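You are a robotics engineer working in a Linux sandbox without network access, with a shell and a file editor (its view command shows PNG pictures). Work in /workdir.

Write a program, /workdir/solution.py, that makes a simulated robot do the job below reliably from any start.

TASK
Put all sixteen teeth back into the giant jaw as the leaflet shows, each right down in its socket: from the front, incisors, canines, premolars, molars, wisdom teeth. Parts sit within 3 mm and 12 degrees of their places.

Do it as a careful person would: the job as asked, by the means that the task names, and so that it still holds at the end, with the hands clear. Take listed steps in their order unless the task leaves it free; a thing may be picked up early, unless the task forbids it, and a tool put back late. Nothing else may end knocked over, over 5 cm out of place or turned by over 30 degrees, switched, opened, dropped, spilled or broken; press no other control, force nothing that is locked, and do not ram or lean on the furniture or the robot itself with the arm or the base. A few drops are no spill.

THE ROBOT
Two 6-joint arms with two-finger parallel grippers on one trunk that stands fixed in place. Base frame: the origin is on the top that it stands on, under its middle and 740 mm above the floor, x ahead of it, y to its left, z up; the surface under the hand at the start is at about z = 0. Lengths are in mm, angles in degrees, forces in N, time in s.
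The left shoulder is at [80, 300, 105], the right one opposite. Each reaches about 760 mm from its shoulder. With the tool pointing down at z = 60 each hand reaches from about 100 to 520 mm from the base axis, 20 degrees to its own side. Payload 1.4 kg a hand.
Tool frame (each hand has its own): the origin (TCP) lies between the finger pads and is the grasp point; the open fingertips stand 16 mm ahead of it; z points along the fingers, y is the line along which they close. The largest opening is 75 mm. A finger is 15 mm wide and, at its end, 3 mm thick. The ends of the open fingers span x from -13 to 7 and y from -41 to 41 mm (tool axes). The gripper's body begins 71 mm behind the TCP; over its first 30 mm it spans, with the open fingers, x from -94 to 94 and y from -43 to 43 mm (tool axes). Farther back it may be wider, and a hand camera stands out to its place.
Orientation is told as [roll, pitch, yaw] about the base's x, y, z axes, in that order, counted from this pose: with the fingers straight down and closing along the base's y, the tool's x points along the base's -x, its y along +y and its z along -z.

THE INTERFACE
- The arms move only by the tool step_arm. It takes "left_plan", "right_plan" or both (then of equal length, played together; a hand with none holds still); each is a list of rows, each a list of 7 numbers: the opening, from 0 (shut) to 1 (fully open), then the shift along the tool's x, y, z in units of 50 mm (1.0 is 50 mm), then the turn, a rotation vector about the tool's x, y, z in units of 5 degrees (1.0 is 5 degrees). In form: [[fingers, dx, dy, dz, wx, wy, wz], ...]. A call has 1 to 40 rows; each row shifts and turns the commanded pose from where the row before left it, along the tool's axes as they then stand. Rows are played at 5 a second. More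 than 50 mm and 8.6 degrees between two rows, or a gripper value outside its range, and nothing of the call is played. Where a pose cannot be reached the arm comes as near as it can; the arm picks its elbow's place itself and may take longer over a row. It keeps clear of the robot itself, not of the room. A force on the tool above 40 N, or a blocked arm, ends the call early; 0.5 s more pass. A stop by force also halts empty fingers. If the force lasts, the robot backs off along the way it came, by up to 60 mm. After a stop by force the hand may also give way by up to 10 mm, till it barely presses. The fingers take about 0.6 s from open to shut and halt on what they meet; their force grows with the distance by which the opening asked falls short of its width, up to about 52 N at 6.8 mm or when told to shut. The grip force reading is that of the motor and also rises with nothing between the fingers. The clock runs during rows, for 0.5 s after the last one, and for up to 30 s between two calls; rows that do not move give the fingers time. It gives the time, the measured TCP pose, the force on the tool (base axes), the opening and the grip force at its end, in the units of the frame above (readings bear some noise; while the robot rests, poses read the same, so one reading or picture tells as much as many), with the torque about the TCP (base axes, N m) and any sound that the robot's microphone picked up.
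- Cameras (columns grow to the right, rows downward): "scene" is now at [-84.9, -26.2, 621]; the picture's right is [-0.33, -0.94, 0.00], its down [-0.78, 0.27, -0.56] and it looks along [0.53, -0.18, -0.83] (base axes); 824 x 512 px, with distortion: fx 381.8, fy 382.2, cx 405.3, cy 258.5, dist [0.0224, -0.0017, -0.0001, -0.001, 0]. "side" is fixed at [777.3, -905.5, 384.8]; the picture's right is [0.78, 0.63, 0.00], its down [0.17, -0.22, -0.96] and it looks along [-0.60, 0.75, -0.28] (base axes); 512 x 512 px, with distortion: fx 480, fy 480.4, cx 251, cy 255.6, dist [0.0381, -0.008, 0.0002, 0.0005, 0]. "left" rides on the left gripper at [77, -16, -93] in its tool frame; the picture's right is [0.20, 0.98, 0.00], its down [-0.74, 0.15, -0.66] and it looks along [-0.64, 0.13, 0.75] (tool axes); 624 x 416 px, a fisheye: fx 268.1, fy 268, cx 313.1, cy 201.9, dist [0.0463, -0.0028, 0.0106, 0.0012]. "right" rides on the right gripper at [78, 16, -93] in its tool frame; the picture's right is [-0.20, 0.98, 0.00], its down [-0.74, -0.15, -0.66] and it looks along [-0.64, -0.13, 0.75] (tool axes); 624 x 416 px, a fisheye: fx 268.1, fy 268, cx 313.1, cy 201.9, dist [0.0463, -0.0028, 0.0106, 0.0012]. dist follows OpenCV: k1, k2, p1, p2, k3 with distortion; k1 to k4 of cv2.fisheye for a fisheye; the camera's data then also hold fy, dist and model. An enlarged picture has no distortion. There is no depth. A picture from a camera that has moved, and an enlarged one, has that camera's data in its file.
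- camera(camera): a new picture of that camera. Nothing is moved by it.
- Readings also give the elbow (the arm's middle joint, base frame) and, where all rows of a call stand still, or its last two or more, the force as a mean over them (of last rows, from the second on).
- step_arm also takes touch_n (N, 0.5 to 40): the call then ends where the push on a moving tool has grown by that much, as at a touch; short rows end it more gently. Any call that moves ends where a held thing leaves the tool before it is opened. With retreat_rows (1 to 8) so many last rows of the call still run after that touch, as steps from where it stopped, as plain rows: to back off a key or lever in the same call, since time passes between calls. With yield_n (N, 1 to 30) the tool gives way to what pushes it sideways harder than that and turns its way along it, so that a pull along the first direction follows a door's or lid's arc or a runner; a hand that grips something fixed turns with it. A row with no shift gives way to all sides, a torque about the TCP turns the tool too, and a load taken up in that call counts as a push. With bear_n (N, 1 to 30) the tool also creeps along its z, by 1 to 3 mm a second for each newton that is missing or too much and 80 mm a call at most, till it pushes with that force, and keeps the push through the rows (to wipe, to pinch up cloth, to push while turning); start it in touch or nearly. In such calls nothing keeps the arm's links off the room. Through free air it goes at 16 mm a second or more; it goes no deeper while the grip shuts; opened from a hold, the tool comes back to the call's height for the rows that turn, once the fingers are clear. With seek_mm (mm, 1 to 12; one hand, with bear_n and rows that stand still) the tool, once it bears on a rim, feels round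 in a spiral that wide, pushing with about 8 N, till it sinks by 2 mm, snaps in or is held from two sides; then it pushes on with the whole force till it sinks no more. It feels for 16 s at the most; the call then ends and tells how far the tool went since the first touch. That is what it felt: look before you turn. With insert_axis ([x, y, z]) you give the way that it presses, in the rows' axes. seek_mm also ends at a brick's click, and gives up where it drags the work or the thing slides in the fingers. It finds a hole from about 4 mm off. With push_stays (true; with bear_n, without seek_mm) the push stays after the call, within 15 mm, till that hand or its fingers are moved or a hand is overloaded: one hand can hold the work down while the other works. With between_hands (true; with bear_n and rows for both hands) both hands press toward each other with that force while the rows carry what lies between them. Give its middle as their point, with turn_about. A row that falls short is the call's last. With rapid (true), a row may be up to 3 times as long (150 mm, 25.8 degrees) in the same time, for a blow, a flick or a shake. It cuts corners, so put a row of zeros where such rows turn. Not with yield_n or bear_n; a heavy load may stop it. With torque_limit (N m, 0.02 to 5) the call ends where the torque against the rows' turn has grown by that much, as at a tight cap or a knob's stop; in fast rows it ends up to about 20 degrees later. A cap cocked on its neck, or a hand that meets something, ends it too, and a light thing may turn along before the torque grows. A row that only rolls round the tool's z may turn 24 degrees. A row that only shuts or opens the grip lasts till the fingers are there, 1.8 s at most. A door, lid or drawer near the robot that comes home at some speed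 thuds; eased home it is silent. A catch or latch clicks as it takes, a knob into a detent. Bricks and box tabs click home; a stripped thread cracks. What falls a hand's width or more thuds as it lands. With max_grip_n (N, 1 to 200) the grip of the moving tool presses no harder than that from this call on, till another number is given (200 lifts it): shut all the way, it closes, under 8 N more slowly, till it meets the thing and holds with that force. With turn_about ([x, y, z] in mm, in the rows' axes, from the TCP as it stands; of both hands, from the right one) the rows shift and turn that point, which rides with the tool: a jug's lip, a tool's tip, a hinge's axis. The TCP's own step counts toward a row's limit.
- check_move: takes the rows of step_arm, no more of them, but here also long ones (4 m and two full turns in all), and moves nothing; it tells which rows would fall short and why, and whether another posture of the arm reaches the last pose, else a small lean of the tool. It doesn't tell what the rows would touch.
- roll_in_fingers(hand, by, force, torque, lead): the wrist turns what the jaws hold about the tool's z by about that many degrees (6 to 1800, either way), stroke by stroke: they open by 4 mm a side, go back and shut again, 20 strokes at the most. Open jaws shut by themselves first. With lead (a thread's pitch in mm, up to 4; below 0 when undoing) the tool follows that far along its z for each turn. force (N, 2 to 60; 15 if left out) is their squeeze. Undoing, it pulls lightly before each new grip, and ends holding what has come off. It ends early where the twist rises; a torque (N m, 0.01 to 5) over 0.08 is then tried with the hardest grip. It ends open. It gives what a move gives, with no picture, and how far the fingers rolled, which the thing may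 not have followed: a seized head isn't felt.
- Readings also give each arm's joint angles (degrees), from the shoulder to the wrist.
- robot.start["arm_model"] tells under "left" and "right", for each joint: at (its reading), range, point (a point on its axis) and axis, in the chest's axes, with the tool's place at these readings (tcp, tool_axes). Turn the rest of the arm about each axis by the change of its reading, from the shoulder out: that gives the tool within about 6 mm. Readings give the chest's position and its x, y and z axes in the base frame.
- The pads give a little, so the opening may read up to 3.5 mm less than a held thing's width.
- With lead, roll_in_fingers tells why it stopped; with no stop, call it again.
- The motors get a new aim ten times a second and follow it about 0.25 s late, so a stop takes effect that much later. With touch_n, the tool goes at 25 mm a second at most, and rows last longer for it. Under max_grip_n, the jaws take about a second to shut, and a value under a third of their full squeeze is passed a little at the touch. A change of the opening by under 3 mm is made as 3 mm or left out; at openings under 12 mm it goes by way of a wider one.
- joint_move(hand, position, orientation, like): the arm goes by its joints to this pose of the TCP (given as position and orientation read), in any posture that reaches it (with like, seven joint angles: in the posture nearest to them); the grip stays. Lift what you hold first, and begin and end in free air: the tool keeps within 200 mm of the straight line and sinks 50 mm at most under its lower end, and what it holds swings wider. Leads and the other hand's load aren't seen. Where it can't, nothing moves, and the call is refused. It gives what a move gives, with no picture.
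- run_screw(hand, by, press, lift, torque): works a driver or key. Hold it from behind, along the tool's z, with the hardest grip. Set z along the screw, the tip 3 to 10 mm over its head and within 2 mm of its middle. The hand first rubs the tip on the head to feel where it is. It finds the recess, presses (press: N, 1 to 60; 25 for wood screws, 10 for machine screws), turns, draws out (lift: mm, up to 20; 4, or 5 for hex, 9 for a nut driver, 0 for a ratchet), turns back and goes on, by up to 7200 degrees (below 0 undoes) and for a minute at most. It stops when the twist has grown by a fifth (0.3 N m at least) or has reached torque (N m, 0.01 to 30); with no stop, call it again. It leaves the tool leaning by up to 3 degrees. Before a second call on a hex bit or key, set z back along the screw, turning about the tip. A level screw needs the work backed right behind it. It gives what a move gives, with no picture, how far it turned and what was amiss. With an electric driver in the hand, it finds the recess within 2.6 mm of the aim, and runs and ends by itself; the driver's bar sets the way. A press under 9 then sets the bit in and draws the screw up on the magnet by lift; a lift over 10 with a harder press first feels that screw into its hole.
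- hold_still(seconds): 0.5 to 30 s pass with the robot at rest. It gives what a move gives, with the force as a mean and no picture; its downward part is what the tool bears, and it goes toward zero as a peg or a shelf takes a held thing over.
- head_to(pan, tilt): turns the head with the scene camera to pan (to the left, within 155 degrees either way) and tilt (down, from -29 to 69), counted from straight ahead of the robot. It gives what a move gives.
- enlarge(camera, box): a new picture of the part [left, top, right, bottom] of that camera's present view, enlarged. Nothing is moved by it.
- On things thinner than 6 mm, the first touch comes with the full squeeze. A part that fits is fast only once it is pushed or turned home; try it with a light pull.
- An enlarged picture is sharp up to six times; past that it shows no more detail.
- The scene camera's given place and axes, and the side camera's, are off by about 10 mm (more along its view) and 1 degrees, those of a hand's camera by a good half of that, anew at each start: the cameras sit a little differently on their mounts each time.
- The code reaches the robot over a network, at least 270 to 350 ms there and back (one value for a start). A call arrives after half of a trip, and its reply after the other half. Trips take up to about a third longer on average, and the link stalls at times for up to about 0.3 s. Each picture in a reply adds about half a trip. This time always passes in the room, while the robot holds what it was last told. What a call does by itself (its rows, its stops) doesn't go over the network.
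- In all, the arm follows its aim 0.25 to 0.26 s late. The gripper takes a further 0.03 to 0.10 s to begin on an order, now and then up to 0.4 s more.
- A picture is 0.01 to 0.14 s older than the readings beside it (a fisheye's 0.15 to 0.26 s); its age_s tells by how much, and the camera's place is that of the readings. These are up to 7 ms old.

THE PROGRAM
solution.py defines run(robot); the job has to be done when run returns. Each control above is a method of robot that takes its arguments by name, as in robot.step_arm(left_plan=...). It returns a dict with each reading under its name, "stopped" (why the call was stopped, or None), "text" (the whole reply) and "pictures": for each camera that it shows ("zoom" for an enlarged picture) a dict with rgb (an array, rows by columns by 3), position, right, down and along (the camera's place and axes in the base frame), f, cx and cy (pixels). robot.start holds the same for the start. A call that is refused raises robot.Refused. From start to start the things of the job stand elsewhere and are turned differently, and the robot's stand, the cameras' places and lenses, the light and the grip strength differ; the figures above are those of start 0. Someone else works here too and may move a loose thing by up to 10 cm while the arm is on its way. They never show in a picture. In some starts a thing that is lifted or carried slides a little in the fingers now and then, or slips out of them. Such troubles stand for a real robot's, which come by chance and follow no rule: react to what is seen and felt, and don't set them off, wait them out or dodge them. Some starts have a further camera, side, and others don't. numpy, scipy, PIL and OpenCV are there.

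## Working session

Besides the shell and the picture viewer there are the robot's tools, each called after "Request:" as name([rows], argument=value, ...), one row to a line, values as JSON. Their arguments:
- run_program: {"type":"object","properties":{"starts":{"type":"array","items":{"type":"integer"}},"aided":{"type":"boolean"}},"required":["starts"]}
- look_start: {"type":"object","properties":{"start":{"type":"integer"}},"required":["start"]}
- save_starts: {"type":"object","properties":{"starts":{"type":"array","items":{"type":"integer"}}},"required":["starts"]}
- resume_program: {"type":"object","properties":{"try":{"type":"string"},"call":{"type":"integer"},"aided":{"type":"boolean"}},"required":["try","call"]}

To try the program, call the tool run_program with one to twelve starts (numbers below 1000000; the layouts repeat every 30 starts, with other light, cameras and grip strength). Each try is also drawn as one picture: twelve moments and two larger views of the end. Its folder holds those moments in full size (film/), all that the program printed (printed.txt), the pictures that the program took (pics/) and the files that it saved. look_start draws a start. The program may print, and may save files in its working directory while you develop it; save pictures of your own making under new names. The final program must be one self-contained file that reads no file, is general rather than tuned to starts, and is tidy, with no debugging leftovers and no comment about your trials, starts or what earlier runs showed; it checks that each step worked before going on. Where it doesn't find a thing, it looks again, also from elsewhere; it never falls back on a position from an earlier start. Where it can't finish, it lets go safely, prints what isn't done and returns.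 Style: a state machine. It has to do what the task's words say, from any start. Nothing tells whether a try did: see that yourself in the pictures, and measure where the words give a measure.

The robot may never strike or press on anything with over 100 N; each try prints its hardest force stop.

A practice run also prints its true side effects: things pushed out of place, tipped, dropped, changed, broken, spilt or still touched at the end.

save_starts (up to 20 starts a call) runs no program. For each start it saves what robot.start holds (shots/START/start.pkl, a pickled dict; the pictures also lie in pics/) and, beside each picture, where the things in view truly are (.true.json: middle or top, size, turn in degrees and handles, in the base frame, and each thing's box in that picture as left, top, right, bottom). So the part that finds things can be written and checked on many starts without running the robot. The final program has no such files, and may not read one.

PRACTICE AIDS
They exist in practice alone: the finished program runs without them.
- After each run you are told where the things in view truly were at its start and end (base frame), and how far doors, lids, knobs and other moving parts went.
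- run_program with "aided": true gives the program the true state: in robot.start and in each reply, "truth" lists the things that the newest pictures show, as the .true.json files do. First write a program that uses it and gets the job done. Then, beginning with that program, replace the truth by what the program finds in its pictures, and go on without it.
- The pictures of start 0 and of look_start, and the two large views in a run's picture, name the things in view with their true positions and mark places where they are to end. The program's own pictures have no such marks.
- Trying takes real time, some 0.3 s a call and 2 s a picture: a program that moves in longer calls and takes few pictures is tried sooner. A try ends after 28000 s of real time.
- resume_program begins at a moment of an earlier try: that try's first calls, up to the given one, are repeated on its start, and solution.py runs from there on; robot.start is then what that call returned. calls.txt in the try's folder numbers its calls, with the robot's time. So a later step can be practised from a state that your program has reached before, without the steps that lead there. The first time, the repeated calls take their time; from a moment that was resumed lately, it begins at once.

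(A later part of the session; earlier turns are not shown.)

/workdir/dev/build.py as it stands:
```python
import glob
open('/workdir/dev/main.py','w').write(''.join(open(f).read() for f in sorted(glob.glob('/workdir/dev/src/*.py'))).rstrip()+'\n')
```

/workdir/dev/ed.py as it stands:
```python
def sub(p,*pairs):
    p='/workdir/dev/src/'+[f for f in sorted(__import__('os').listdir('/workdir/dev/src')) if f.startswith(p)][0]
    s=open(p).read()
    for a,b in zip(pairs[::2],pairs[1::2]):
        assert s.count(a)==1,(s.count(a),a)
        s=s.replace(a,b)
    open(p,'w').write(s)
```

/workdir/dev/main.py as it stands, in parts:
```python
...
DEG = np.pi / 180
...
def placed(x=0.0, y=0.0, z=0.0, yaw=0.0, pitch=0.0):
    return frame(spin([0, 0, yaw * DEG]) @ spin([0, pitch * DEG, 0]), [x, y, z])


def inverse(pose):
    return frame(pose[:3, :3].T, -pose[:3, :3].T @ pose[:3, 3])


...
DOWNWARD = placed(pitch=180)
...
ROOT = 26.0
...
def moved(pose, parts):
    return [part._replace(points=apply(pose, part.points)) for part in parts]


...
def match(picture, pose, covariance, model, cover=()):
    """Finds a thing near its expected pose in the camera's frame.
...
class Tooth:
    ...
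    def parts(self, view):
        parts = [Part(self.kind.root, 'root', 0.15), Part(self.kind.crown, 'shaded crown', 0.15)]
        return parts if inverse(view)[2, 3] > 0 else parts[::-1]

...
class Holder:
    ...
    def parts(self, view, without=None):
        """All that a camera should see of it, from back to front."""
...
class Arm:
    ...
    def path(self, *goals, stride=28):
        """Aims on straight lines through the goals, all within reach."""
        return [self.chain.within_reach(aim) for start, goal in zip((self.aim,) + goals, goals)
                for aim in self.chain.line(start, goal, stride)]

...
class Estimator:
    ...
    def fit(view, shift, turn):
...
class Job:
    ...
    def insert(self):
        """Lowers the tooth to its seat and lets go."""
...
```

```bash
cd /workdir/dev; sed -n '1003p;1066p;1115p' main.py; cat > /tmp/e6.py <<'EOF'
import sys; sys.path.insert(0,'/workdir/dev')
from ed import sub
sub('f', '''        found = match(picture, tool @ pose, covariance, lambda view: moved(inverse(view) @ tool, behind) + tooth.parts(view), cover)
''', '''        found = match(picture, tool @ pose, covariance,
                      lambda view: moved(inverse(view) @ tool, behind) + tooth.parts(view), cover)
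''',
'''    fits = [fit(inverse(camera) @ placed(*spot, yaw, slant) @ placed(z=ROOT / 2, yaw=roll), 4, 17) for yaw, slant, roll in attitudes]
''', '''    fits = [fit(inverse(camera) @ placed(*spot, yaw, slant) @ placed(z=ROOT / 2, yaw=roll), 4, 17)
            for yaw, slant, roll in attitudes]
''')
sub('g', '''            grip = placed(z=pinch, yaw=turn, pitch=np.arctan2(ahead, along) / DEG + lean) @ DOWNWARD @ placed(z=-depth, yaw=skew)
''', '''            pitch = np.arctan2(ahead, along) / DEG + lean
            grip = placed(z=pinch, yaw=turn, pitch=pitch) @ DOWNWARD @ placed(z=-depth, yaw=skew)
''',
'''                cost += 1 + pinches[pinch] + abs(lean) / 70 + abs(skew) / 8 + 4 * abs(across) + 0.1 * max(width - kind.size.min(), 0)
                yield cost, grip, round(width + spare)
''', '''                cost += 1 + pinches[pinch] + abs(lean) / 70 + abs(skew) / 8 + 4 * abs(across)
                yield cost + 0.1 * max(width - kind.size.min(), 0), grip, round(width + spare)
''')
sub('h', '''            except (Trouble, self.robot.Refused) as trouble:
''', '''            except (Trouble, self.robot.Refused, np.linalg.LinAlgError) as trouble:
''')
EOF
python /tmp/e6.py; python build.py; python /tmp/lint.py; python p2.py 1; cp main.py ../solution.py; cp main.py v2_solution.py; md5sum ../solution.py
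```

```text
        found = match(picture, tool @ pose, covariance, lambda view: moved(inverse(view) @ tool, behind) + tooth.parts(view), cover)
    fits = [fit(inverse(camera) @ placed(*spot, yaw, slant) @ placed(z=ROOT / 2, yaw=roll), 4, 17) for yaw, slant, roll in attitudes]
                cost += 1 + pinches[pinch] + abs(lean) / 70 + abs(skew) / 8 + 4 * abs(across) + 0.1 * max(width - kind.size.min(), 0)
unused arg seats kind
long lines []
["print('Trouble:', trouble)", "print('Trouble:', trouble)", "print(f'The {tooth.kind.name} was not found.')", "print('Not done: ' + ', '.join(missing) if missing else 'All sixteen teeth sit in the jaw.')"]
1773 lines
r10:1.0 r15:1.1 r10:1.0 r15:1.2 r10:1.0 r10:1.0 r10:1.0 r10:1.0 r10:1.0 *l10:2.1 r10:1.0 r10:1.0 r10:1.0 r10:1.0 *l10:2.1 r10:1.0 r15:1.1 r25:1.9 7
c2b81489ef6279b5e69f3ab2b0757188  ../solution.py
```

Request:
run_program(starts=[130,131,132,133,134,135,136,137,138,139,140,141])

```text
start 130: the program ran to its end; ended at 986 s after 569 calls; force stops 0; side effects: none; picture: runs/025_start130/film.png
truly, at the start (base frame, mm): premolar tooth middle [287.0, 196.0, 32.0], turned -90.0 degrees; incisor tooth middle [287.0, 140.0, 34.0], turned -90.0 degrees; molar tooth middle [287.0, 84.0, 31.0], turned -90.0 degrees; canine tooth middle [287.0, 28.0, 37.0], turned -90.0 degrees; molar tooth middle [353.0, 196.0, 31.0], turned -90.0 degrees; wisdom tooth middle [353.0, 140.0, 30.0], turned -90.0 degrees; incisor tooth middle [353.0, 84.0, 34.0], turned -90.0 degrees; premolar tooth middle [353.0, 28.0, 32.0], turned -90.0 degrees; incisor tooth middle [287.0, -348.0, 34.0], turned -90.0 degrees; molar tooth middle [287.0, -404.0, 31.0], turned -90.0 degrees; premolar tooth middle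 [287.0, -460.0, 32.0], turned -90.0 degrees; incisor tooth middle [287.0, -516.0, 34.0], turned -90.0 degrees; wisdom tooth middle [353.0, -348.0, 30.0], turned -90.0 degrees; premolar tooth middle [353.0, -404.0, 32.0], turned -90.0 degrees; canine tooth middle [353.0, -460.0, 37.0], turned -90.0 degrees; molar tooth middle [353.0, -516.0, 31.0], turned -90.0 degrees
truly, at the end (base frame, mm): premolar tooth middle [281.0, -91.0, 46.0], turned -160.0 degrees; incisor tooth middle [222.0, -150.0, 48.0], turned -96.0 degrees; molar tooth middle [309.0, -81.0, 45.0], turned -162.0 degrees; canine tooth middle [240.0, -115.0, 51.0], turned -138.0 degrees; molar tooth middle [343.0, -72.0, 45.0], turned -165.0 degrees; wisdom tooth middle [375.0, -67.0, 44.0], turned -169.0 degrees; incisor tooth middle [228.0, -132.0, 48.0], turned -114.0 degrees; premolar tooth middle [259.0, -101.0, 46.0], turned -152.0 degrees; incisor tooth middle [222.0, -170.0, 48.0], turned -83.0 degrees; molar tooth middle [308.0, -239.0, 45.0], turned -15.0 degrees; premolar tooth middle [258.0, -219.0, 46.0], turned -28.0 degrees; incisor tooth middle [227.0, -188.0, 48.0], turned -66.0 degrees; wisdom tooth middle [376.0, -253.0, 44.0], turned -6.0 degrees; premolar tooth middle [280.0, -229.0, 46.0], turned -22.0 degrees; canine tooth middle [240.0, -206.0, 51.0], turned -44.0 degrees; molar tooth middle [343.0, -247.0, 45.0], turned -11.0 degrees
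All sixteen teeth sit in the jaw.

start 131: the program ran to its end; ended at 987 s after 570 calls; force stops 0; side effects: none; picture: runs/025_start131/film.png
truly, at the start (base frame, mm): premolar tooth middle [287.0, 196.0, 32.0], turned -90.0 degrees; incisor tooth middle [287.0, 140.0, 34.0], turned -90.0 degrees; molar tooth middle [287.0, 84.0, 31.0], turned -90.0 degrees; canine tooth middle [287.0, 28.0, 37.0], turned -90.0 degrees; molar tooth middle [353.0, 196.0, 31.0], turned -90.0 degrees; wisdom tooth middle [353.0, 140.0, 30.0], turned -90.0 degrees; incisor tooth middle [353.0, 84.0, 34.0], turned -90.0 degrees; premolar tooth middle [353.0, 28.0, 32.0], turned -90.0 degrees; incisor tooth middle [287.0, -348.0, 34.0], turned -90.0 degrees; molar tooth middle [287.0, -404.0, 31.0], turned -90.0 degrees; premolar tooth middle [287.0, -460.0, 32.0], turned -90.0 degrees; incisor tooth middle [287.0, -516.0, 34.0], turned -90.0 degrees; wisdom tooth middle [353.0, -348.0, 30.0], turned -90.0 degrees; premolar tooth middle [353.0, -404.0, 32.0], turned -90.0 degrees; canine tooth middle [353.0, -460.0, 37.0], turned -90.0 degrees; molar tooth middle [353.0, -516.0, 31.0], turned -90.0 degrees
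truly, at the end (base frame, mm): premolar tooth middle [280.0, -92.0, 46.0], turned -160.0 degrees; incisor tooth middle [227.0, -132.0, 48.0], turned -114.0 degrees; molar tooth middle [308.0, -81.0, 45.0], turned -162.0 degrees; canine tooth middle [240.0, -114.0, 51.0], turned -137.0 degrees; molar tooth middle [343.0, -73.0, 45.0], turned -167.0 degrees; wisdom tooth middle [376.0, -67.0, 44.0], turned -173.0 degrees; incisor tooth middle [223.0, -150.0, 48.0], turned -97.0 degrees; premolar tooth middle [259.0, -102.0, 46.0], turned -152.0 degrees; incisor tooth middle [223.0, -170.0, 48.0], turned -83.0 degrees; molar tooth middle [308.0, -239.0, 45.0], turned -16.0 degrees; premolar tooth middle [258.0, -219.0, 46.0], turned -28.0 degrees; incisor tooth middle [227.0, -189.0, 48.0], turned -66.0 degrees; wisdom tooth middle [376.0, -254.0, 44.0], turned -7.0 degrees; premolar tooth middle [281.0, -229.0, 46.0], turned -20.0 degrees; canine tooth middle [240.0, -205.0, 51.0], turned -44.0 degrees; molar tooth middle [343.0, -248.0, 45.0], turned -11.0 degrees
All sixteen teeth sit in the jaw.

start 132: the program ran to its end; ended at 909 s after 523 calls; force stops 0; side effects: none; picture: runs/025_start132/film.png
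truly, at the start (base frame, mm): premolar tooth middle [287.0, 196.0, 32.0], turned -90.0 degrees; incisor tooth middle [287.0, 140.0, 34.0], turned -90.0 degrees; molar tooth middle [287.0, 84.0, 31.0], turned -90.0 degrees; canine tooth middle [287.0, 28.0, 37.0], turned -90.0 degrees; molar tooth middle [353.0, 196.0, 31.0], turned -90.0 degrees; wisdom tooth middle [353.0, 140.0, 30.0], turned -90.0 degrees; incisor tooth middle [353.0, 84.0, 34.0], turned -90.0 degrees; premolar tooth middle [353.0, 28.0, 32.0], turned -90.0 degrees; incisor tooth middle [287.0, -348.0, 34.0], turned -90.0 degrees; molar tooth middle [287.0, -404.0, 31.0], turned -90.0 degrees; premolar tooth middle [287.0, -460.0, 32.0], turned -90.0 degrees; incisor tooth middle [287.0, -516.0, 34.0], turned -90.0 degrees; wisdom tooth middle [353.0, -348.0, 30.0], turned -90.0 degrees; premolar tooth middle [353.0, -404.0, 32.0], turned -90.0 degrees; canine tooth middle [353.0, -460.0, 37.0], turned -90.0 degrees; molar tooth middle [353.0, -516.0, 31.0], turned -90.0 degrees
truly, at the end (base frame, mm): premolar tooth middle [281.0, -91.0, 46.0], turned -158.0 degrees; incisor tooth middle [222.0, -150.0, 48.0], turned -96.0 degrees; molar tooth middle [308.0, -81.0, 45.0], turned -163.0 degrees; canine tooth middle [240.0, -114.0, 51.0], turned -138.0 degrees; molar tooth middle [343.0, -72.0, 45.0], turned -169.0 degrees; wisdom tooth middle [376.0, -67.0, 44.0], turned -170.0 degrees; incisor tooth middle [227.0, -131.0, 48.0], turned -114.0 degrees; premolar tooth middle [259.0, -101.0, 46.0], turned -152.0 degrees; incisor tooth middle [222.0, -169.0, 48.0], turned -83.0 degrees; molar tooth middle [308.0, -238.0, 45.0], turned -16.0 degrees; premolar tooth middle [259.0, -219.0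, 46.0], turned -28.0 degrees; incisor tooth middle [228.0, -189.0, 48.0], turned -66.0 degrees; wisdom tooth middle [376.0, -253.0, 44.0], turned -7.0 degrees; premolar tooth middle [280.0, -228.0, 46.0], turned -22.0 degrees; canine tooth middle [240.0, -205.0, 51.0], turned -43.0 degrees; molar tooth middle [343.0, -247.0, 45.0], turned -11.0 degrees
All sixteen teeth sit in the jaw.

start 133: the program ran to its end; ended at 1113 s after 645 calls; force stops 0; side effects: none; picture: runs/025_start133/film.png
truly, at the start (base frame, mm): premolar tooth middle [287.0, 196.0, 32.0], turned -90.0 degrees; incisor tooth middle [287.0, 140.0, 34.0], turned -90.0 degrees; molar tooth middle [287.0, 84.0, 31.0], turned -90.0 degrees; canine tooth middle [287.0, 28.0, 37.0], turned -90.0 degrees; molar tooth middle [353.0, 196.0, 31.0], turned -90.0 degrees; wisdom tooth middle [353.0, 140.0, 30.0], turned -90.0 degrees; incisor tooth middle [353.0, 84.0, 34.0], turned -90.0 degrees; premolar tooth middle [353.0, 28.0, 32.0], turned -90.0 degrees; incisor tooth middle [287.0, -348.0, 34.0], turned -90.0 degrees; molar tooth middle [287.0, -404.0, 31.0], turned -90.0 degrees; premolar tooth middle [287.0, -460.0, 32.0], turned -90.0 degrees; incisor tooth middle [287.0, -516.0, 34.0], turned -90.0 degrees; wisdom tooth middle [353.0, -348.0, 30.0], turned -90.0 degrees; premolar tooth middle [353.0, -404.0, 32.0], turned -90.0 degrees; canine tooth middle [353.0, -460.0, 37.0], turned -90.0 degrees; molar tooth middle [353.0, -516.0, 31.0], turned -90.0 degrees
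truly, at the end (base frame, mm): premolar tooth middle [281.0, -91.0, 46.0], turned -158.0 degrees; incisor tooth middle [228.0, -132.0, 48.0], turned -114.0 degrees; molar tooth middle [309.0, -82.0, 45.0], turned -163.0 degrees; canine tooth middle [240.0, -115.0, 51.0], turned -137.0 degrees; molar tooth middle [343.0, -73.0, 45.0], turned -167.0 degrees; wisdom tooth middle [375.0, -66.0, 44.0], turned -172.0 degrees; incisor tooth middle [223.0, -150.0, 48.0], turned -97.0 degrees; premolar tooth middle [259.0, -102.0, 46.0], turned -151.0 degrees; incisor tooth middle [223.0, -170.0, 48.0], turned -85.0 degrees; molar tooth middle [308.0, -239.0, 45.0], turned -16.0 degrees; premolar tooth middle [258.0, -219.0, 46.0], turned -28.0 degrees; incisor tooth middle [227.0, -189.0, 48.0], turned -66.0 degrees; wisdom tooth middle [376.0, -253.0, 44.0], turned -7.0 degrees; premolar tooth middle [280.0, -229.0, 46.0], turned -21.0 degrees; canine tooth middle [240.0, -206.0, 51.0], turned -44.0 degrees; molar tooth middle [342.0, -247.0, 45.0], turned -12.0 degrees
Trouble: the wisdom tooth did not go in
All sixteen teeth sit in the jaw.

start 134: the program ran to its end; ended at 1074 s after 622 calls; force stops 0; side effects: none; picture: runs/025_start134/film.png
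truly, at the start (base frame, mm): premolar tooth middle [287.0, 196.0, 32.0], turned -90.0 degrees; incisor tooth middle [287.0, 140.0, 34.0], turned -90.0 degrees; molar tooth middle [287.0, 84.0, 31.0], turned -90.0 degrees; canine tooth middle [287.0, 28.0, 37.0], turned -90.0 degrees; molar tooth middle [353.0, 196.0, 31.0], turned -90.0 degrees; wisdom tooth middle [353.0, 140.0, 30.0], turned -90.0 degrees; incisor tooth middle [353.0, 84.0, 34.0], turned -90.0 degrees; premolar tooth middle [353.0, 28.0, 32.0], turned -90.0 degrees; incisor tooth middle [287.0, -348.0, 34.0], turned -90.0 degrees; molar tooth middle [287.0, -404.0, 31.0], turned -90.0 degrees; premolar tooth middle [287.0, -460.0, 32.0], turned -90.0 degrees; incisor tooth middle [287.0, -516.0, 34.0], turned -90.0 degrees; wisdom tooth middle [353.0, -348.0, 30.0], turned -90.0 degrees; premolar tooth middle [353.0, -404.0, 32.0], turned -90.0 degrees; canine tooth middle [353.0, -460.0, 37.0], turned -90.0 degrees; molar tooth middle [353.0, -516.0, 31.0], turned -90.0 degrees
truly, at the end (base frame, mm): premolar tooth middle [281.0, -92.0, 46.0], turned -158.0 degrees; incisor tooth middle [223.0, -151.0, 48.0], turned -97.0 degrees; molar tooth middle [309.0, -82.0, 45.0], turned -163.0 degrees; canine tooth middle [241.0, -115.0, 51.0], turned -138.0 degrees; molar tooth middle [344.0, -73.0, 45.0], turned -167.0 degrees; wisdom tooth middle [376.0, -67.0, 44.0], turned -169.0 degrees; incisor tooth middle [228.0, -132.0, 48.0], turned -112.0 degrees; premolar tooth middle [259.0, -101.0, 46.0], turned -153.0 degrees; incisor tooth middle [223.0, -170.0, 48.0], turned -83.0 degrees; molar tooth middle [308.0, -239.0, 45.0], turned -16.0 degrees; premolar tooth middle [258.0, -218.0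, 46.0], turned -29.0 degrees; incisor tooth middle [227.0, -189.0, 48.0], turned -66.0 degrees; wisdom tooth middle [376.0, -253.0, 44.0], turned -3.0 degrees; premolar tooth middle [281.0, -229.0, 46.0], turned -21.0 degrees; canine tooth middle [239.0, -206.0, 51.0], turned -44.0 degrees; molar tooth middle [343.0, -248.0, 45.0], turned -11.0 degrees
All sixteen teeth sit in the jaw.

start 135: the program ran to its end; ended at 1025 s after 584 calls; force stops 0; side effects: none; picture: runs/025_start135/film.png
truly, at the start (base frame, mm): premolar tooth middle [287.0, 196.0, 32.0], turned -90.0 degrees; incisor tooth middle [287.0, 140.0, 34.0], turned -90.0 degrees; molar tooth middle [287.0, 84.0, 31.0], turned -90.0 degrees; canine tooth middle [287.0, 28.0, 37.0], turned -90.0 degrees; molar tooth middle [353.0, 196.0, 31.0], turned -90.0 degrees; wisdom tooth middle [353.0, 140.0, 30.0], turned -90.0 degrees; incisor tooth middle [353.0, 84.0, 34.0], turned -90.0 degrees; premolar tooth middle [353.0, 28.0, 32.0], turned -90.0 degrees; incisor tooth middle [287.0, -348.0, 34.0], turned -90.0 degrees; molar tooth middle [287.0, -404.0, 31.0], turned -90.0 degrees; premolar tooth middle [287.0, -460.0, 32.0], turned -90.0 degrees; incisor tooth middle [287.0, -516.0, 34.0], turned -90.0 degrees; wisdom tooth middle [353.0, -348.0, 30.0], turned -90.0 degrees; premolar tooth middle [353.0, -404.0, 32.0], turned -90.0 degrees; canine tooth middle [353.0, -460.0, 37.0], turned -90.0 degrees; molar tooth middle [353.0, -516.0, 31.0], turned -90.0 degrees
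truly, at the end (base frame, mm): premolar tooth middle [280.0, -92.0, 46.0], turned -159.0 degrees; incisor tooth middle [222.0, -150.0, 48.0], turned -98.0 degrees; molar tooth middle [308.0, -82.0, 45.0], turned -162.0 degrees; canine tooth middle [240.0, -115.0, 51.0], turned -138.0 degrees; molar tooth middle [343.0, -73.0, 45.0], turned -168.0 degrees; wisdom tooth middle [375.0, -67.0, 44.0], turned -171.0 degrees; incisor tooth middle [228.0, -131.0, 48.0], turned -114.0 degrees; premolar tooth middle [259.0, -101.0, 46.0], turned -153.0 degrees; incisor tooth middle [222.0, -170.0, 48.0], turned -83.0 degrees; molar tooth middle [308.0, -239.0, 45.0], turned -16.0 degrees; premolar tooth middle [258.0, -219.0, 46.0], turned -28.0 degrees; incisor tooth middle [227.0, -189.0, 48.0], turned -66.0 degrees; wisdom tooth middle [375.0, -253.0, 44.0], turned -6.0 degrees; premolar tooth middle [280.0, -229.0, 46.0], turned -22.0 degrees; canine tooth middle [240.0, -205.0, 51.0], turned -44.0 degrees; molar tooth middle [343.0, -247.0, 45.0], turned -11.0 degrees
All sixteen teeth sit in the jaw.

start 136: the program ran to its end; ended at 960 s after 571 calls; force stops 0; side effects: none; picture: runs/025_start136/film.png
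truly, at the start (base frame, mm): premolar tooth middle [287.0, 196.0, 32.0], turned -90.0 degrees; incisor tooth middle [287.0, 140.0, 34.0], turned -90.0 degrees; molar tooth middle [287.0, 84.0, 31.0], turned -90.0 degrees; canine tooth middle [287.0, 28.0, 37.0], turned -90.0 degrees; molar tooth middle [353.0, 196.0, 31.0], turned -90.0 degrees; wisdom tooth middle [353.0, 140.0, 30.0], turned -90.0 degrees; incisor tooth middle [353.0, 84.0, 34.0], turned -90.0 degrees; premolar tooth middle [353.0, 28.0, 32.0], turned -90.0 degrees; incisor tooth middle [287.0, -348.0, 34.0], turned -90.0 degrees; molar tooth middle [287.0, -404.0, 31.0], turned -90.0 degrees; premolar tooth middle [287.0, -460.0, 32.0], turned -90.0 degrees; incisor tooth middle [287.0, -516.0, 34.0], turned -90.0 degrees; wisdom tooth middle [353.0, -348.0, 30.0], turned -90.0 degrees; premolar tooth middle [353.0, -404.0, 32.0], turned -90.0 degrees; canine tooth middle [353.0, -460.0, 37.0], turned -90.0 degrees; molar tooth middle [353.0, -516.0, 31.0], turned -90.0 degrees
truly, at the end (base frame, mm): premolar tooth middle [281.0, -92.0, 46.0], turned -159.0 degrees; incisor tooth middle [223.0, -150.0, 48.0], turned -97.0 degrees; molar tooth middle [309.0, -82.0, 45.0], turned -162.0 degrees; canine tooth middle [240.0, -114.0, 51.0], turned -138.0 degrees; molar tooth middle [343.0, -72.0, 45.0], turned -169.0 degrees; wisdom tooth middle [375.0, -67.0, 44.0], turned -171.0 degrees; incisor tooth middle [228.0, -131.0, 48.0], turned -114.0 degrees; premolar tooth middle [259.0, -101.0, 46.0], turned -152.0 degrees; incisor tooth middle [223.0, -170.0, 48.0], turned -83.0 degrees; molar tooth middle [308.0, -239.0, 45.0], turned -16.0 degrees; premolar tooth middle [258.0, -219.0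, 46.0], turned -28.0 degrees; incisor tooth middle [227.0, -189.0, 48.0], turned -66.0 degrees; wisdom tooth middle [376.0, -253.0, 44.0], turned -5.0 degrees; premolar tooth middle [280.0, -229.0, 46.0], turned -22.0 degrees; canine tooth middle [239.0, -206.0, 51.0], turned -43.0 degrees; molar tooth middle [343.0, -248.0, 45.0], turned -10.0 degrees
All sixteen teeth sit in the jaw.

start 137: the program ran to its end; ended at 1029 s after 570 calls; force stops 0; side effects: none; picture: runs/025_start137/film.png
truly, at the start (base frame, mm): premolar tooth middle [287.0, 196.0, 32.0], turned -90.0 degrees; incisor tooth middle [287.0, 140.0, 34.0], turned -90.0 degrees; molar tooth middle [287.0, 84.0, 31.0], turned -90.0 degrees; canine tooth middle [287.0, 28.0, 37.0], turned -90.0 degrees; molar tooth middle [353.0, 196.0, 31.0], turned -90.0 degrees; wisdom tooth middle [353.0, 140.0, 30.0], turned -90.0 degrees; incisor tooth middle [353.0, 84.0, 34.0], turned -90.0 degrees; premolar tooth middle [353.0, 28.0, 32.0], turned -90.0 degrees; incisor tooth middle [287.0, -348.0, 34.0], turned -90.0 degrees; molar tooth middle [287.0, -404.0, 31.0], turned -90.0 degrees; premolar tooth middle [287.0, -460.0, 32.0], turned -90.0 degrees; incisor tooth middle [287.0, -516.0, 34.0], turned -90.0 degrees; wisdom tooth middle [353.0, -348.0, 30.0], turned -90.0 degrees; premolar tooth middle [353.0, -404.0, 32.0], turned -90.0 degrees; canine tooth middle [353.0, -460.0, 37.0], turned -90.0 degrees; molar tooth middle [353.0, -516.0, 31.0], turned -90.0 degrees
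truly, at the end (base frame, mm): premolar tooth middle [280.0, -92.0, 46.0], turned -158.0 degrees; incisor tooth middle [228.0, -131.0, 48.0], turned -114.0 degrees; molar tooth middle [308.0, -82.0, 45.0], turned -164.0 degrees; canine tooth middle [240.0, -114.0, 51.0], turned -137.0 degrees; molar tooth middle [343.0, -73.0, 45.0], turned -169.0 degrees; wisdom tooth middle [376.0, -67.0, 44.0], turned -171.0 degrees; incisor tooth middle [222.0, -150.0, 48.0], turned -96.0 degrees; premolar tooth middle [258.0, -101.0, 46.0], turned -152.0 degrees; incisor tooth middle [222.0, -170.0, 48.0], turned -83.0 degrees; molar tooth middle [308.0, -239.0, 45.0], turned -16.0 degrees; premolar tooth middle [258.0, -219.0, 46.0], turned -28.0 degrees; incisor tooth middle [227.0, -189.0, 48.0], turned -67.0 degrees; wisdom tooth middle [376.0, -253.0, 44.0], turned -7.0 degrees; premolar tooth middle [280.0, -229.0, 46.0], turned -22.0 degrees; canine tooth middle [240.0, -205.0, 51.0], turned -43.0 degrees; molar tooth middle [343.0, -248.0, 45.0], turned -11.0 degrees
All sixteen teeth sit in the jaw.

start 138: the program ran to its end; ended at 974 s after 557 calls; force stops 0; side effects: none; picture: runs/025_start138/film.png
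truly, at the start (base frame, mm): premolar tooth middle [287.0, 196.0, 32.0], turned -90.0 degrees; incisor tooth middle [287.0, 140.0, 34.0], turned -90.0 degrees; molar tooth middle [287.0, 84.0, 31.0], turned -90.0 degrees; canine tooth middle [287.0, 28.0, 37.0], turned -90.0 degrees; molar tooth middle [353.0, 196.0, 31.0], turned -90.0 degrees; wisdom tooth middle [353.0, 140.0, 30.0], turned -90.0 degrees; incisor tooth middle [353.0, 84.0, 34.0], turned -90.0 degrees; premolar tooth middle [353.0, 28.0, 32.0], turned -90.0 degrees; incisor tooth middle [287.0, -348.0, 34.0], turned -90.0 degrees; molar tooth middle [287.0, -404.0, 31.0], turned -90.0 degrees; premolar tooth middle [287.0, -460.0, 32.0], turned -90.0 degrees; incisor tooth middle [287.0, -516.0, 34.0], turned -90.0 degrees; wisdom tooth middle [353.0, -348.0, 30.0], turned -90.0 degrees; premolar tooth middle [353.0, -404.0, 32.0], turned -90.0 degrees; canine tooth middle [353.0, -460.0, 37.0], turned -90.0 degrees; molar tooth middle [353.0, -516.0, 31.0], turned -90.0 degrees
truly, at the end (base frame, mm): premolar tooth middle [280.0, -92.0, 46.0], turned -158.0 degrees; incisor tooth middle [227.0, -131.0, 48.0], turned -114.0 degrees; molar tooth middle [308.0, -81.0, 45.0], turned -162.0 degrees; canine tooth middle [240.0, -115.0, 51.0], turned -137.0 degrees; molar tooth middle [343.0, -73.0, 45.0], turned -169.0 degrees; wisdom tooth middle [376.0, -66.0, 44.0], turned -173.0 degrees; incisor tooth middle [223.0, -151.0, 48.0], turned -97.0 degrees; premolar tooth middle [258.0, -102.0, 46.0], turned -152.0 degrees; incisor tooth middle [222.0, -169.0, 48.0], turned -83.0 degrees; molar tooth middle [309.0, -238.0, 45.0], turned -16.0 degrees; premolar tooth middle [259.0, -219.0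, 46.0], turned -28.0 degrees; incisor tooth middle [227.0, -189.0, 48.0], turned -66.0 degrees; wisdom tooth middle [376.0, -254.0, 44.0], turned -7.0 degrees; premolar tooth middle [280.0, -229.0, 46.0], turned -22.0 degrees; canine tooth middle [240.0, -206.0, 51.0], turned -43.0 degrees; molar tooth middle [343.0, -248.0, 45.0], turned -11.0 degrees
All sixteen teeth sit in the jaw.

start 139: the program ran to its end; ended at 947 s after 560 calls; force stops 0; side effects: none; picture: runs/025_start139/film.png
truly, at the start (base frame, mm): premolar tooth middle [287.0, 196.0, 32.0], turned -90.0 degrees; incisor tooth middle [287.0, 140.0, 34.0], turned -90.0 degrees; molar tooth middle [287.0, 84.0, 31.0], turned -90.0 degrees; canine tooth middle [287.0, 28.0, 37.0], turned -90.0 degrees; molar tooth middle [353.0, 196.0, 31.0], turned -90.0 degrees; wisdom tooth middle [353.0, 140.0, 30.0], turned -90.0 degrees; incisor tooth middle [353.0, 84.0, 34.0], turned -90.0 degrees; premolar tooth middle [353.0, 28.0, 32.0], turned -90.0 degrees; incisor tooth middle [287.0, -348.0, 34.0], turned -90.0 degrees; molar tooth middle [287.0, -404.0, 31.0], turned -90.0 degrees; premolar tooth middle [287.0, -460.0, 32.0], turned -90.0 degrees; incisor tooth middle [287.0, -516.0, 34.0], turned -90.0 degrees; wisdom tooth middle [353.0, -348.0, 30.0], turned -90.0 degrees; premolar tooth middle [353.0, -404.0, 32.0], turned -90.0 degrees; canine tooth middle [353.0, -460.0, 37.0], turned -90.0 degrees; molar tooth middle [353.0, -516.0, 31.0], turned -90.0 degrees
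truly, at the end (base frame, mm): premolar tooth middle [280.0, -91.0, 46.0], turned -159.0 degrees; incisor tooth middle [228.0, -131.0, 48.0], turned -114.0 degrees; molar tooth middle [308.0, -81.0, 45.0], turned -163.0 degrees; canine tooth middle [240.0, -115.0, 51.0], turned -137.0 degrees; molar tooth middle [344.0, -73.0, 45.0], turned -167.0 degrees; wisdom tooth middle [376.0, -67.0, 44.0], turned -171.0 degrees; incisor tooth middle [223.0, -150.0, 48.0], turned -97.0 degrees; premolar tooth middle [259.0, -101.0, 46.0], turned -152.0 degrees; incisor tooth middle [223.0, -170.0, 48.0], turned -83.0 degrees; molar tooth middle [308.0, -239.0, 45.0], turned -16.0 degrees; premolar tooth middle [259.0, -219.0, 46.0], turned -28.0 degrees; incisor tooth middle [228.0, -189.0, 48.0], turned -66.0 degrees; wisdom tooth middle [375.0, -253.0, 44.0], turned -7.0 degrees; premolar tooth middle [281.0, -229.0, 46.0], turned -22.0 degrees; canine tooth middle [239.0, -205.0, 51.0], turned -43.0 degrees; molar tooth middle [343.0, -248.0, 45.0], turned -11.0 degrees
All sixteen teeth sit in the jaw.

start 140: the program ran to its end; ended at 1037 s after 584 calls; force stops 0; side effects: none; picture: runs/025_start140/film.png
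truly, at the start (base frame, mm): premolar tooth middle [287.0, 196.0, 32.0], turned -90.0 degrees; incisor tooth middle [287.0, 140.0, 34.0], turned -90.0 degrees; molar tooth middle [287.0, 84.0, 31.0], turned -90.0 degrees; canine tooth middle [287.0, 28.0, 37.0], turned -90.0 degrees; molar tooth middle [353.0, 196.0, 31.0], turned -90.0 degrees; wisdom tooth middle [353.0, 140.0, 30.0], turned -90.0 degrees; incisor tooth middle [353.0, 84.0, 34.0], turned -90.0 degrees; premolar tooth middle [353.0, 28.0, 32.0], turned -90.0 degrees; incisor tooth middle [287.0, -348.0, 34.0], turned -90.0 degrees; molar tooth middle [287.0, -404.0, 31.0], turned -90.0 degrees; premolar tooth middle [287.0, -460.0, 32.0], turned -90.0 degrees; incisor tooth middle [287.0, -516.0, 34.0], turned -90.0 degrees; wisdom tooth middle [353.0, -348.0, 30.0], turned -90.0 degrees; premolar tooth middle [353.0, -404.0, 32.0], turned -90.0 degrees; canine tooth middle [353.0, -460.0, 37.0], turned -90.0 degrees; molar tooth middle [353.0, -516.0, 31.0], turned -90.0 degrees
truly, at the end (base frame, mm): premolar tooth middle [280.0, -91.0, 46.0], turned -158.0 degrees; incisor tooth middle [228.0, -132.0, 48.0], turned -114.0 degrees; molar tooth middle [309.0, -82.0, 45.0], turned -162.0 degrees; canine tooth middle [240.0, -115.0, 51.0], turned -137.0 degrees; molar tooth middle [343.0, -72.0, 45.0], turned -168.0 degrees; wisdom tooth middle [376.0, -67.0, 44.0], turned -171.0 degrees; incisor tooth middle [223.0, -150.0, 48.0], turned -96.0 degrees; premolar tooth middle [259.0, -101.0, 46.0], turned -152.0 degrees; incisor tooth middle [223.0, -170.0, 48.0], turned -82.0 degrees; molar tooth middle [308.0, -239.0, 45.0], turned -14.0 degrees; premolar tooth middle [258.0, -218.0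, 46.0], turned -28.0 degrees; incisor tooth middle [228.0, -189.0, 48.0], turned -66.0 degrees; wisdom tooth middle [376.0, -253.0, 44.0], turned -7.0 degrees; premolar tooth middle [280.0, -229.0, 46.0], turned -22.0 degrees; canine tooth middle [240.0, -206.0, 51.0], turned -43.0 degrees; molar tooth middle [343.0, -247.0, 45.0], turned -11.0 degrees
All sixteen teeth sit in the jaw.

start 141: the program ran to its end; ended at 990 s after 552 calls; force stops 0; side effects: none; picture: runs/025_start141/film.png
truly, at the start (base frame, mm): premolar tooth middle [287.0, 196.0, 32.0], turned -90.0 degrees; incisor tooth middle [287.0, 140.0, 34.0], turned -90.0 degrees; molar tooth middle [287.0, 84.0, 31.0], turned -90.0 degrees; canine tooth middle [287.0, 28.0, 37.0], turned -90.0 degrees; molar tooth middle [353.0, 196.0, 31.0], turned -90.0 degrees; wisdom tooth middle [353.0, 140.0, 30.0], turned -90.0 degrees; incisor tooth middle [353.0, 84.0, 34.0], turned -90.0 degrees; premolar tooth middle [353.0, 28.0, 32.0], turned -90.0 degrees; incisor tooth middle [287.0, -348.0, 34.0], turned -90.0 degrees; molar tooth middle [287.0, -404.0, 31.0], turned -90.0 degrees; premolar tooth middle [287.0, -460.0, 32.0], turned -90.0 degrees; incisor tooth middle [287.0, -516.0, 34.0], turned -90.0 degrees; wisdom tooth middle [353.0, -348.0, 30.0], turned -90.0 degrees; premolar tooth middle [353.0, -404.0, 32.0], turned -90.0 degrees; canine tooth middle [353.0, -460.0, 37.0], turned -90.0 degrees; molar tooth middle [353.0, -516.0, 31.0], turned -90.0 degrees
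truly, at the end (base frame, mm): premolar tooth middle [281.0, -91.0, 46.0], turned -158.0 degrees; incisor tooth middle [222.0, -150.0, 48.0], turned -97.0 degrees; molar tooth middle [308.0, -81.0, 45.0], turned -161.0 degrees; canine tooth middle [240.0, -114.0, 51.0], turned -137.0 degrees; molar tooth middle [343.0, -72.0, 45.0], turned -167.0 degrees; wisdom tooth middle [375.0, -66.0, 44.0], turned -171.0 degrees; incisor tooth middle [227.0, -131.0, 48.0], turned -114.0 degrees; premolar tooth middle [258.0, -101.0, 46.0], turned -152.0 degrees; incisor tooth middle [222.0, -170.0, 48.0], turned -83.0 degrees; molar tooth middle [309.0, -239.0, 45.0], turned -16.0 degrees; premolar tooth middle [258.0, -218.0, 46.0], turned -28.0 degrees; incisor tooth middle [227.0, -189.0, 48.0], turned -66.0 degrees; wisdom tooth middle [376.0, -253.0, 44.0], turned -6.0 degrees; premolar tooth middle [280.0, -229.0, 46.0], turned -22.0 degrees; canine tooth middle [240.0, -205.0, 51.0], turned -43.0 degrees; molar tooth middle [343.0, -247.0, 45.0], turned -11.0 degrees
All sixteen teeth sit in the jaw.
```

```bash
cd /workdir; md5sum solution.py dev/v2_solution.py; ls runs/025_start133 runs/025_start133/film | head -30; head -5 runs/025_start133/calls.txt | cut -c1-200; for r in runs/025_start1*; do echo $r $(grep -ciE "stop|thud|left the tool|slip" $r/calls.txt) $(grep -c joint_move $r/calls.txt) "|" $(cat $r/printed.txt | tr '\n' ' '); done
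```

```text
c2b81489ef6279b5e69f3ab2b0757188  solution.py
c2b81489ef6279b5e69f3ab2b0757188  dev/v2_solution.py
runs/025_start133:
calls.txt
film
film.png
pics
printed.txt
solution.py

runs/025_start133/film:
00_0s.png
01_39s.png
02_90s.png
03_130s.png
04_185s.png
05_261s.png
06_412s.png
07_567s.png
08_703s.png
09_822s.png
10_1013s.png
11_1113s.png
1 3.9 s step_arm
2 7.6 s step_arm
3 8.9 s head_to
4 9.3 s camera
5 10.2 s enlarge
runs/025_start130 0 0 | All sixteen teeth sit in the jaw.
runs/025_start131 0 0 | All sixteen teeth sit in the jaw.
runs/025_start132 0 0 | All sixteen teeth sit in the jaw.
runs/025_start133 0 1 | Trouble: the wisdom tooth did not go in All sixteen teeth sit in the jaw.
runs/025_start134 0 0 | All sixteen teeth sit in the jaw.
runs/025_start135 0 0 | All sixteen teeth sit in the jaw.
runs/025_start136 0 0 | All sixteen teeth sit in the jaw.
runs/025_start137 0 0 | All sixteen teeth sit in the jaw.
runs/025_start138 0 0 | All sixteen teeth sit in the jaw.
runs/025_start139 0 0 | All sixteen teeth sit in the jaw.
runs/025_start140 0 0 | All sixteen teeth sit in the jaw.
runs/025_start141 0 0 | All sixteen teeth sit in the jaw.
```

View /workdir/runs/025_start133/film.png

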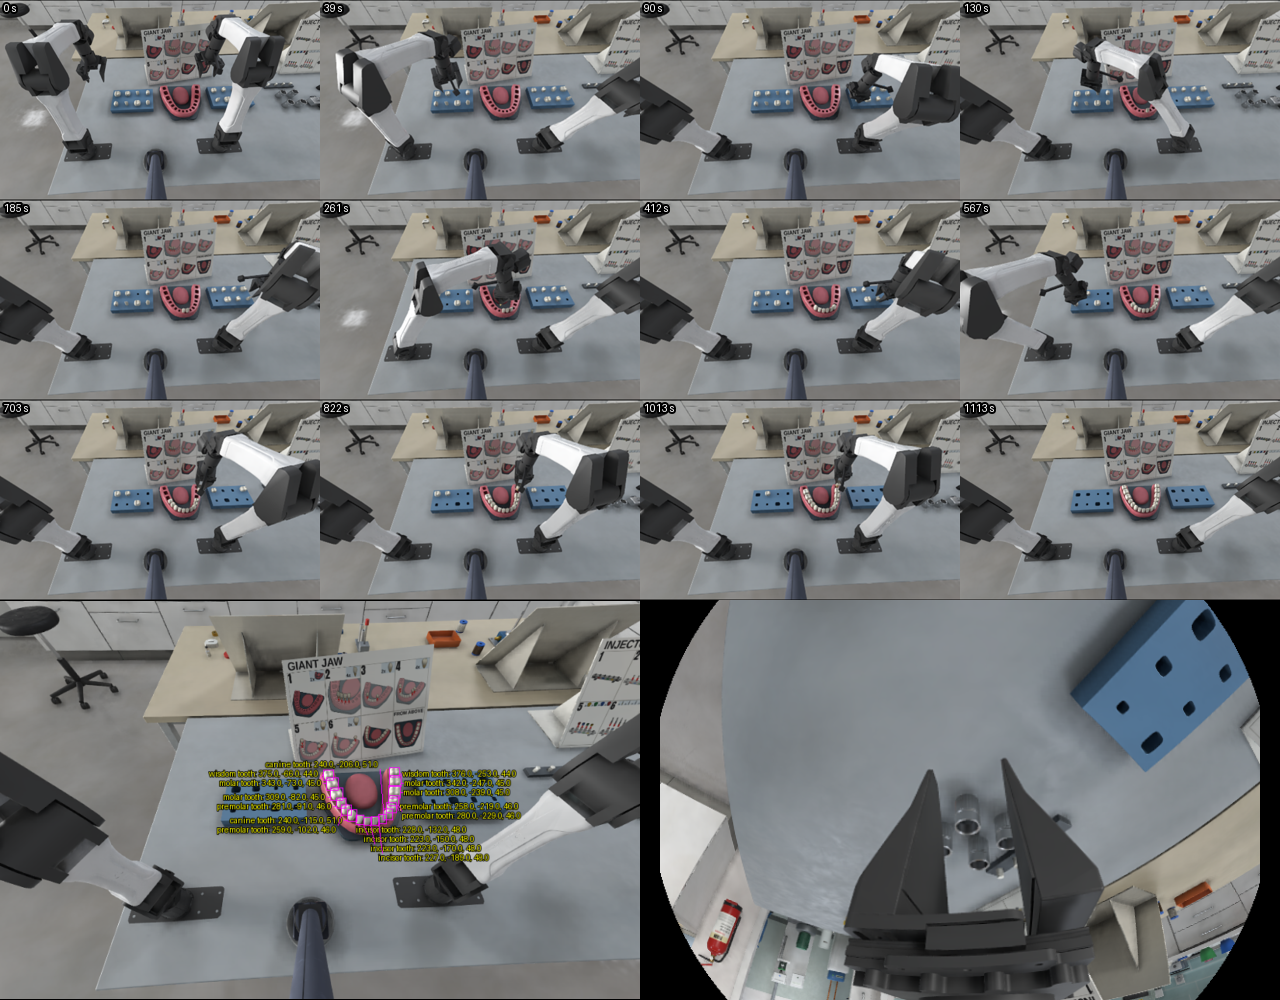

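```bash
cd /workdir && md5sum solution.py dev/v2_solution.py && python3 -m py_compile solution.py && echo compiled && wc -l solution.py && ls -d runs/025_* && grep -il "did not\|drop\|slip\|not done" runs/025_*/printed.txt; grep -i "did not\|drop\|slip\|not done" runs/025_*/printed.txt
```

```text
c2b81489ef6279b5e69f3ab2b0757188  solution.py
c2b81489ef6279b5e69f3ab2b0757188  dev/v2_solution.py
compiled
1772 solution.py
runs/025_start130
runs/025_start131
runs/025_start132
runs/025_start133
runs/025_start134
runs/025_start135
runs/025_start136
runs/025_start137
runs/025_start138
runs/025_start139
runs/025_start140
runs/025_start141
runs/025_start133/printed.txt
runs/025_start133/printed.txt:Trouble: the wisdom tooth did not go in
```

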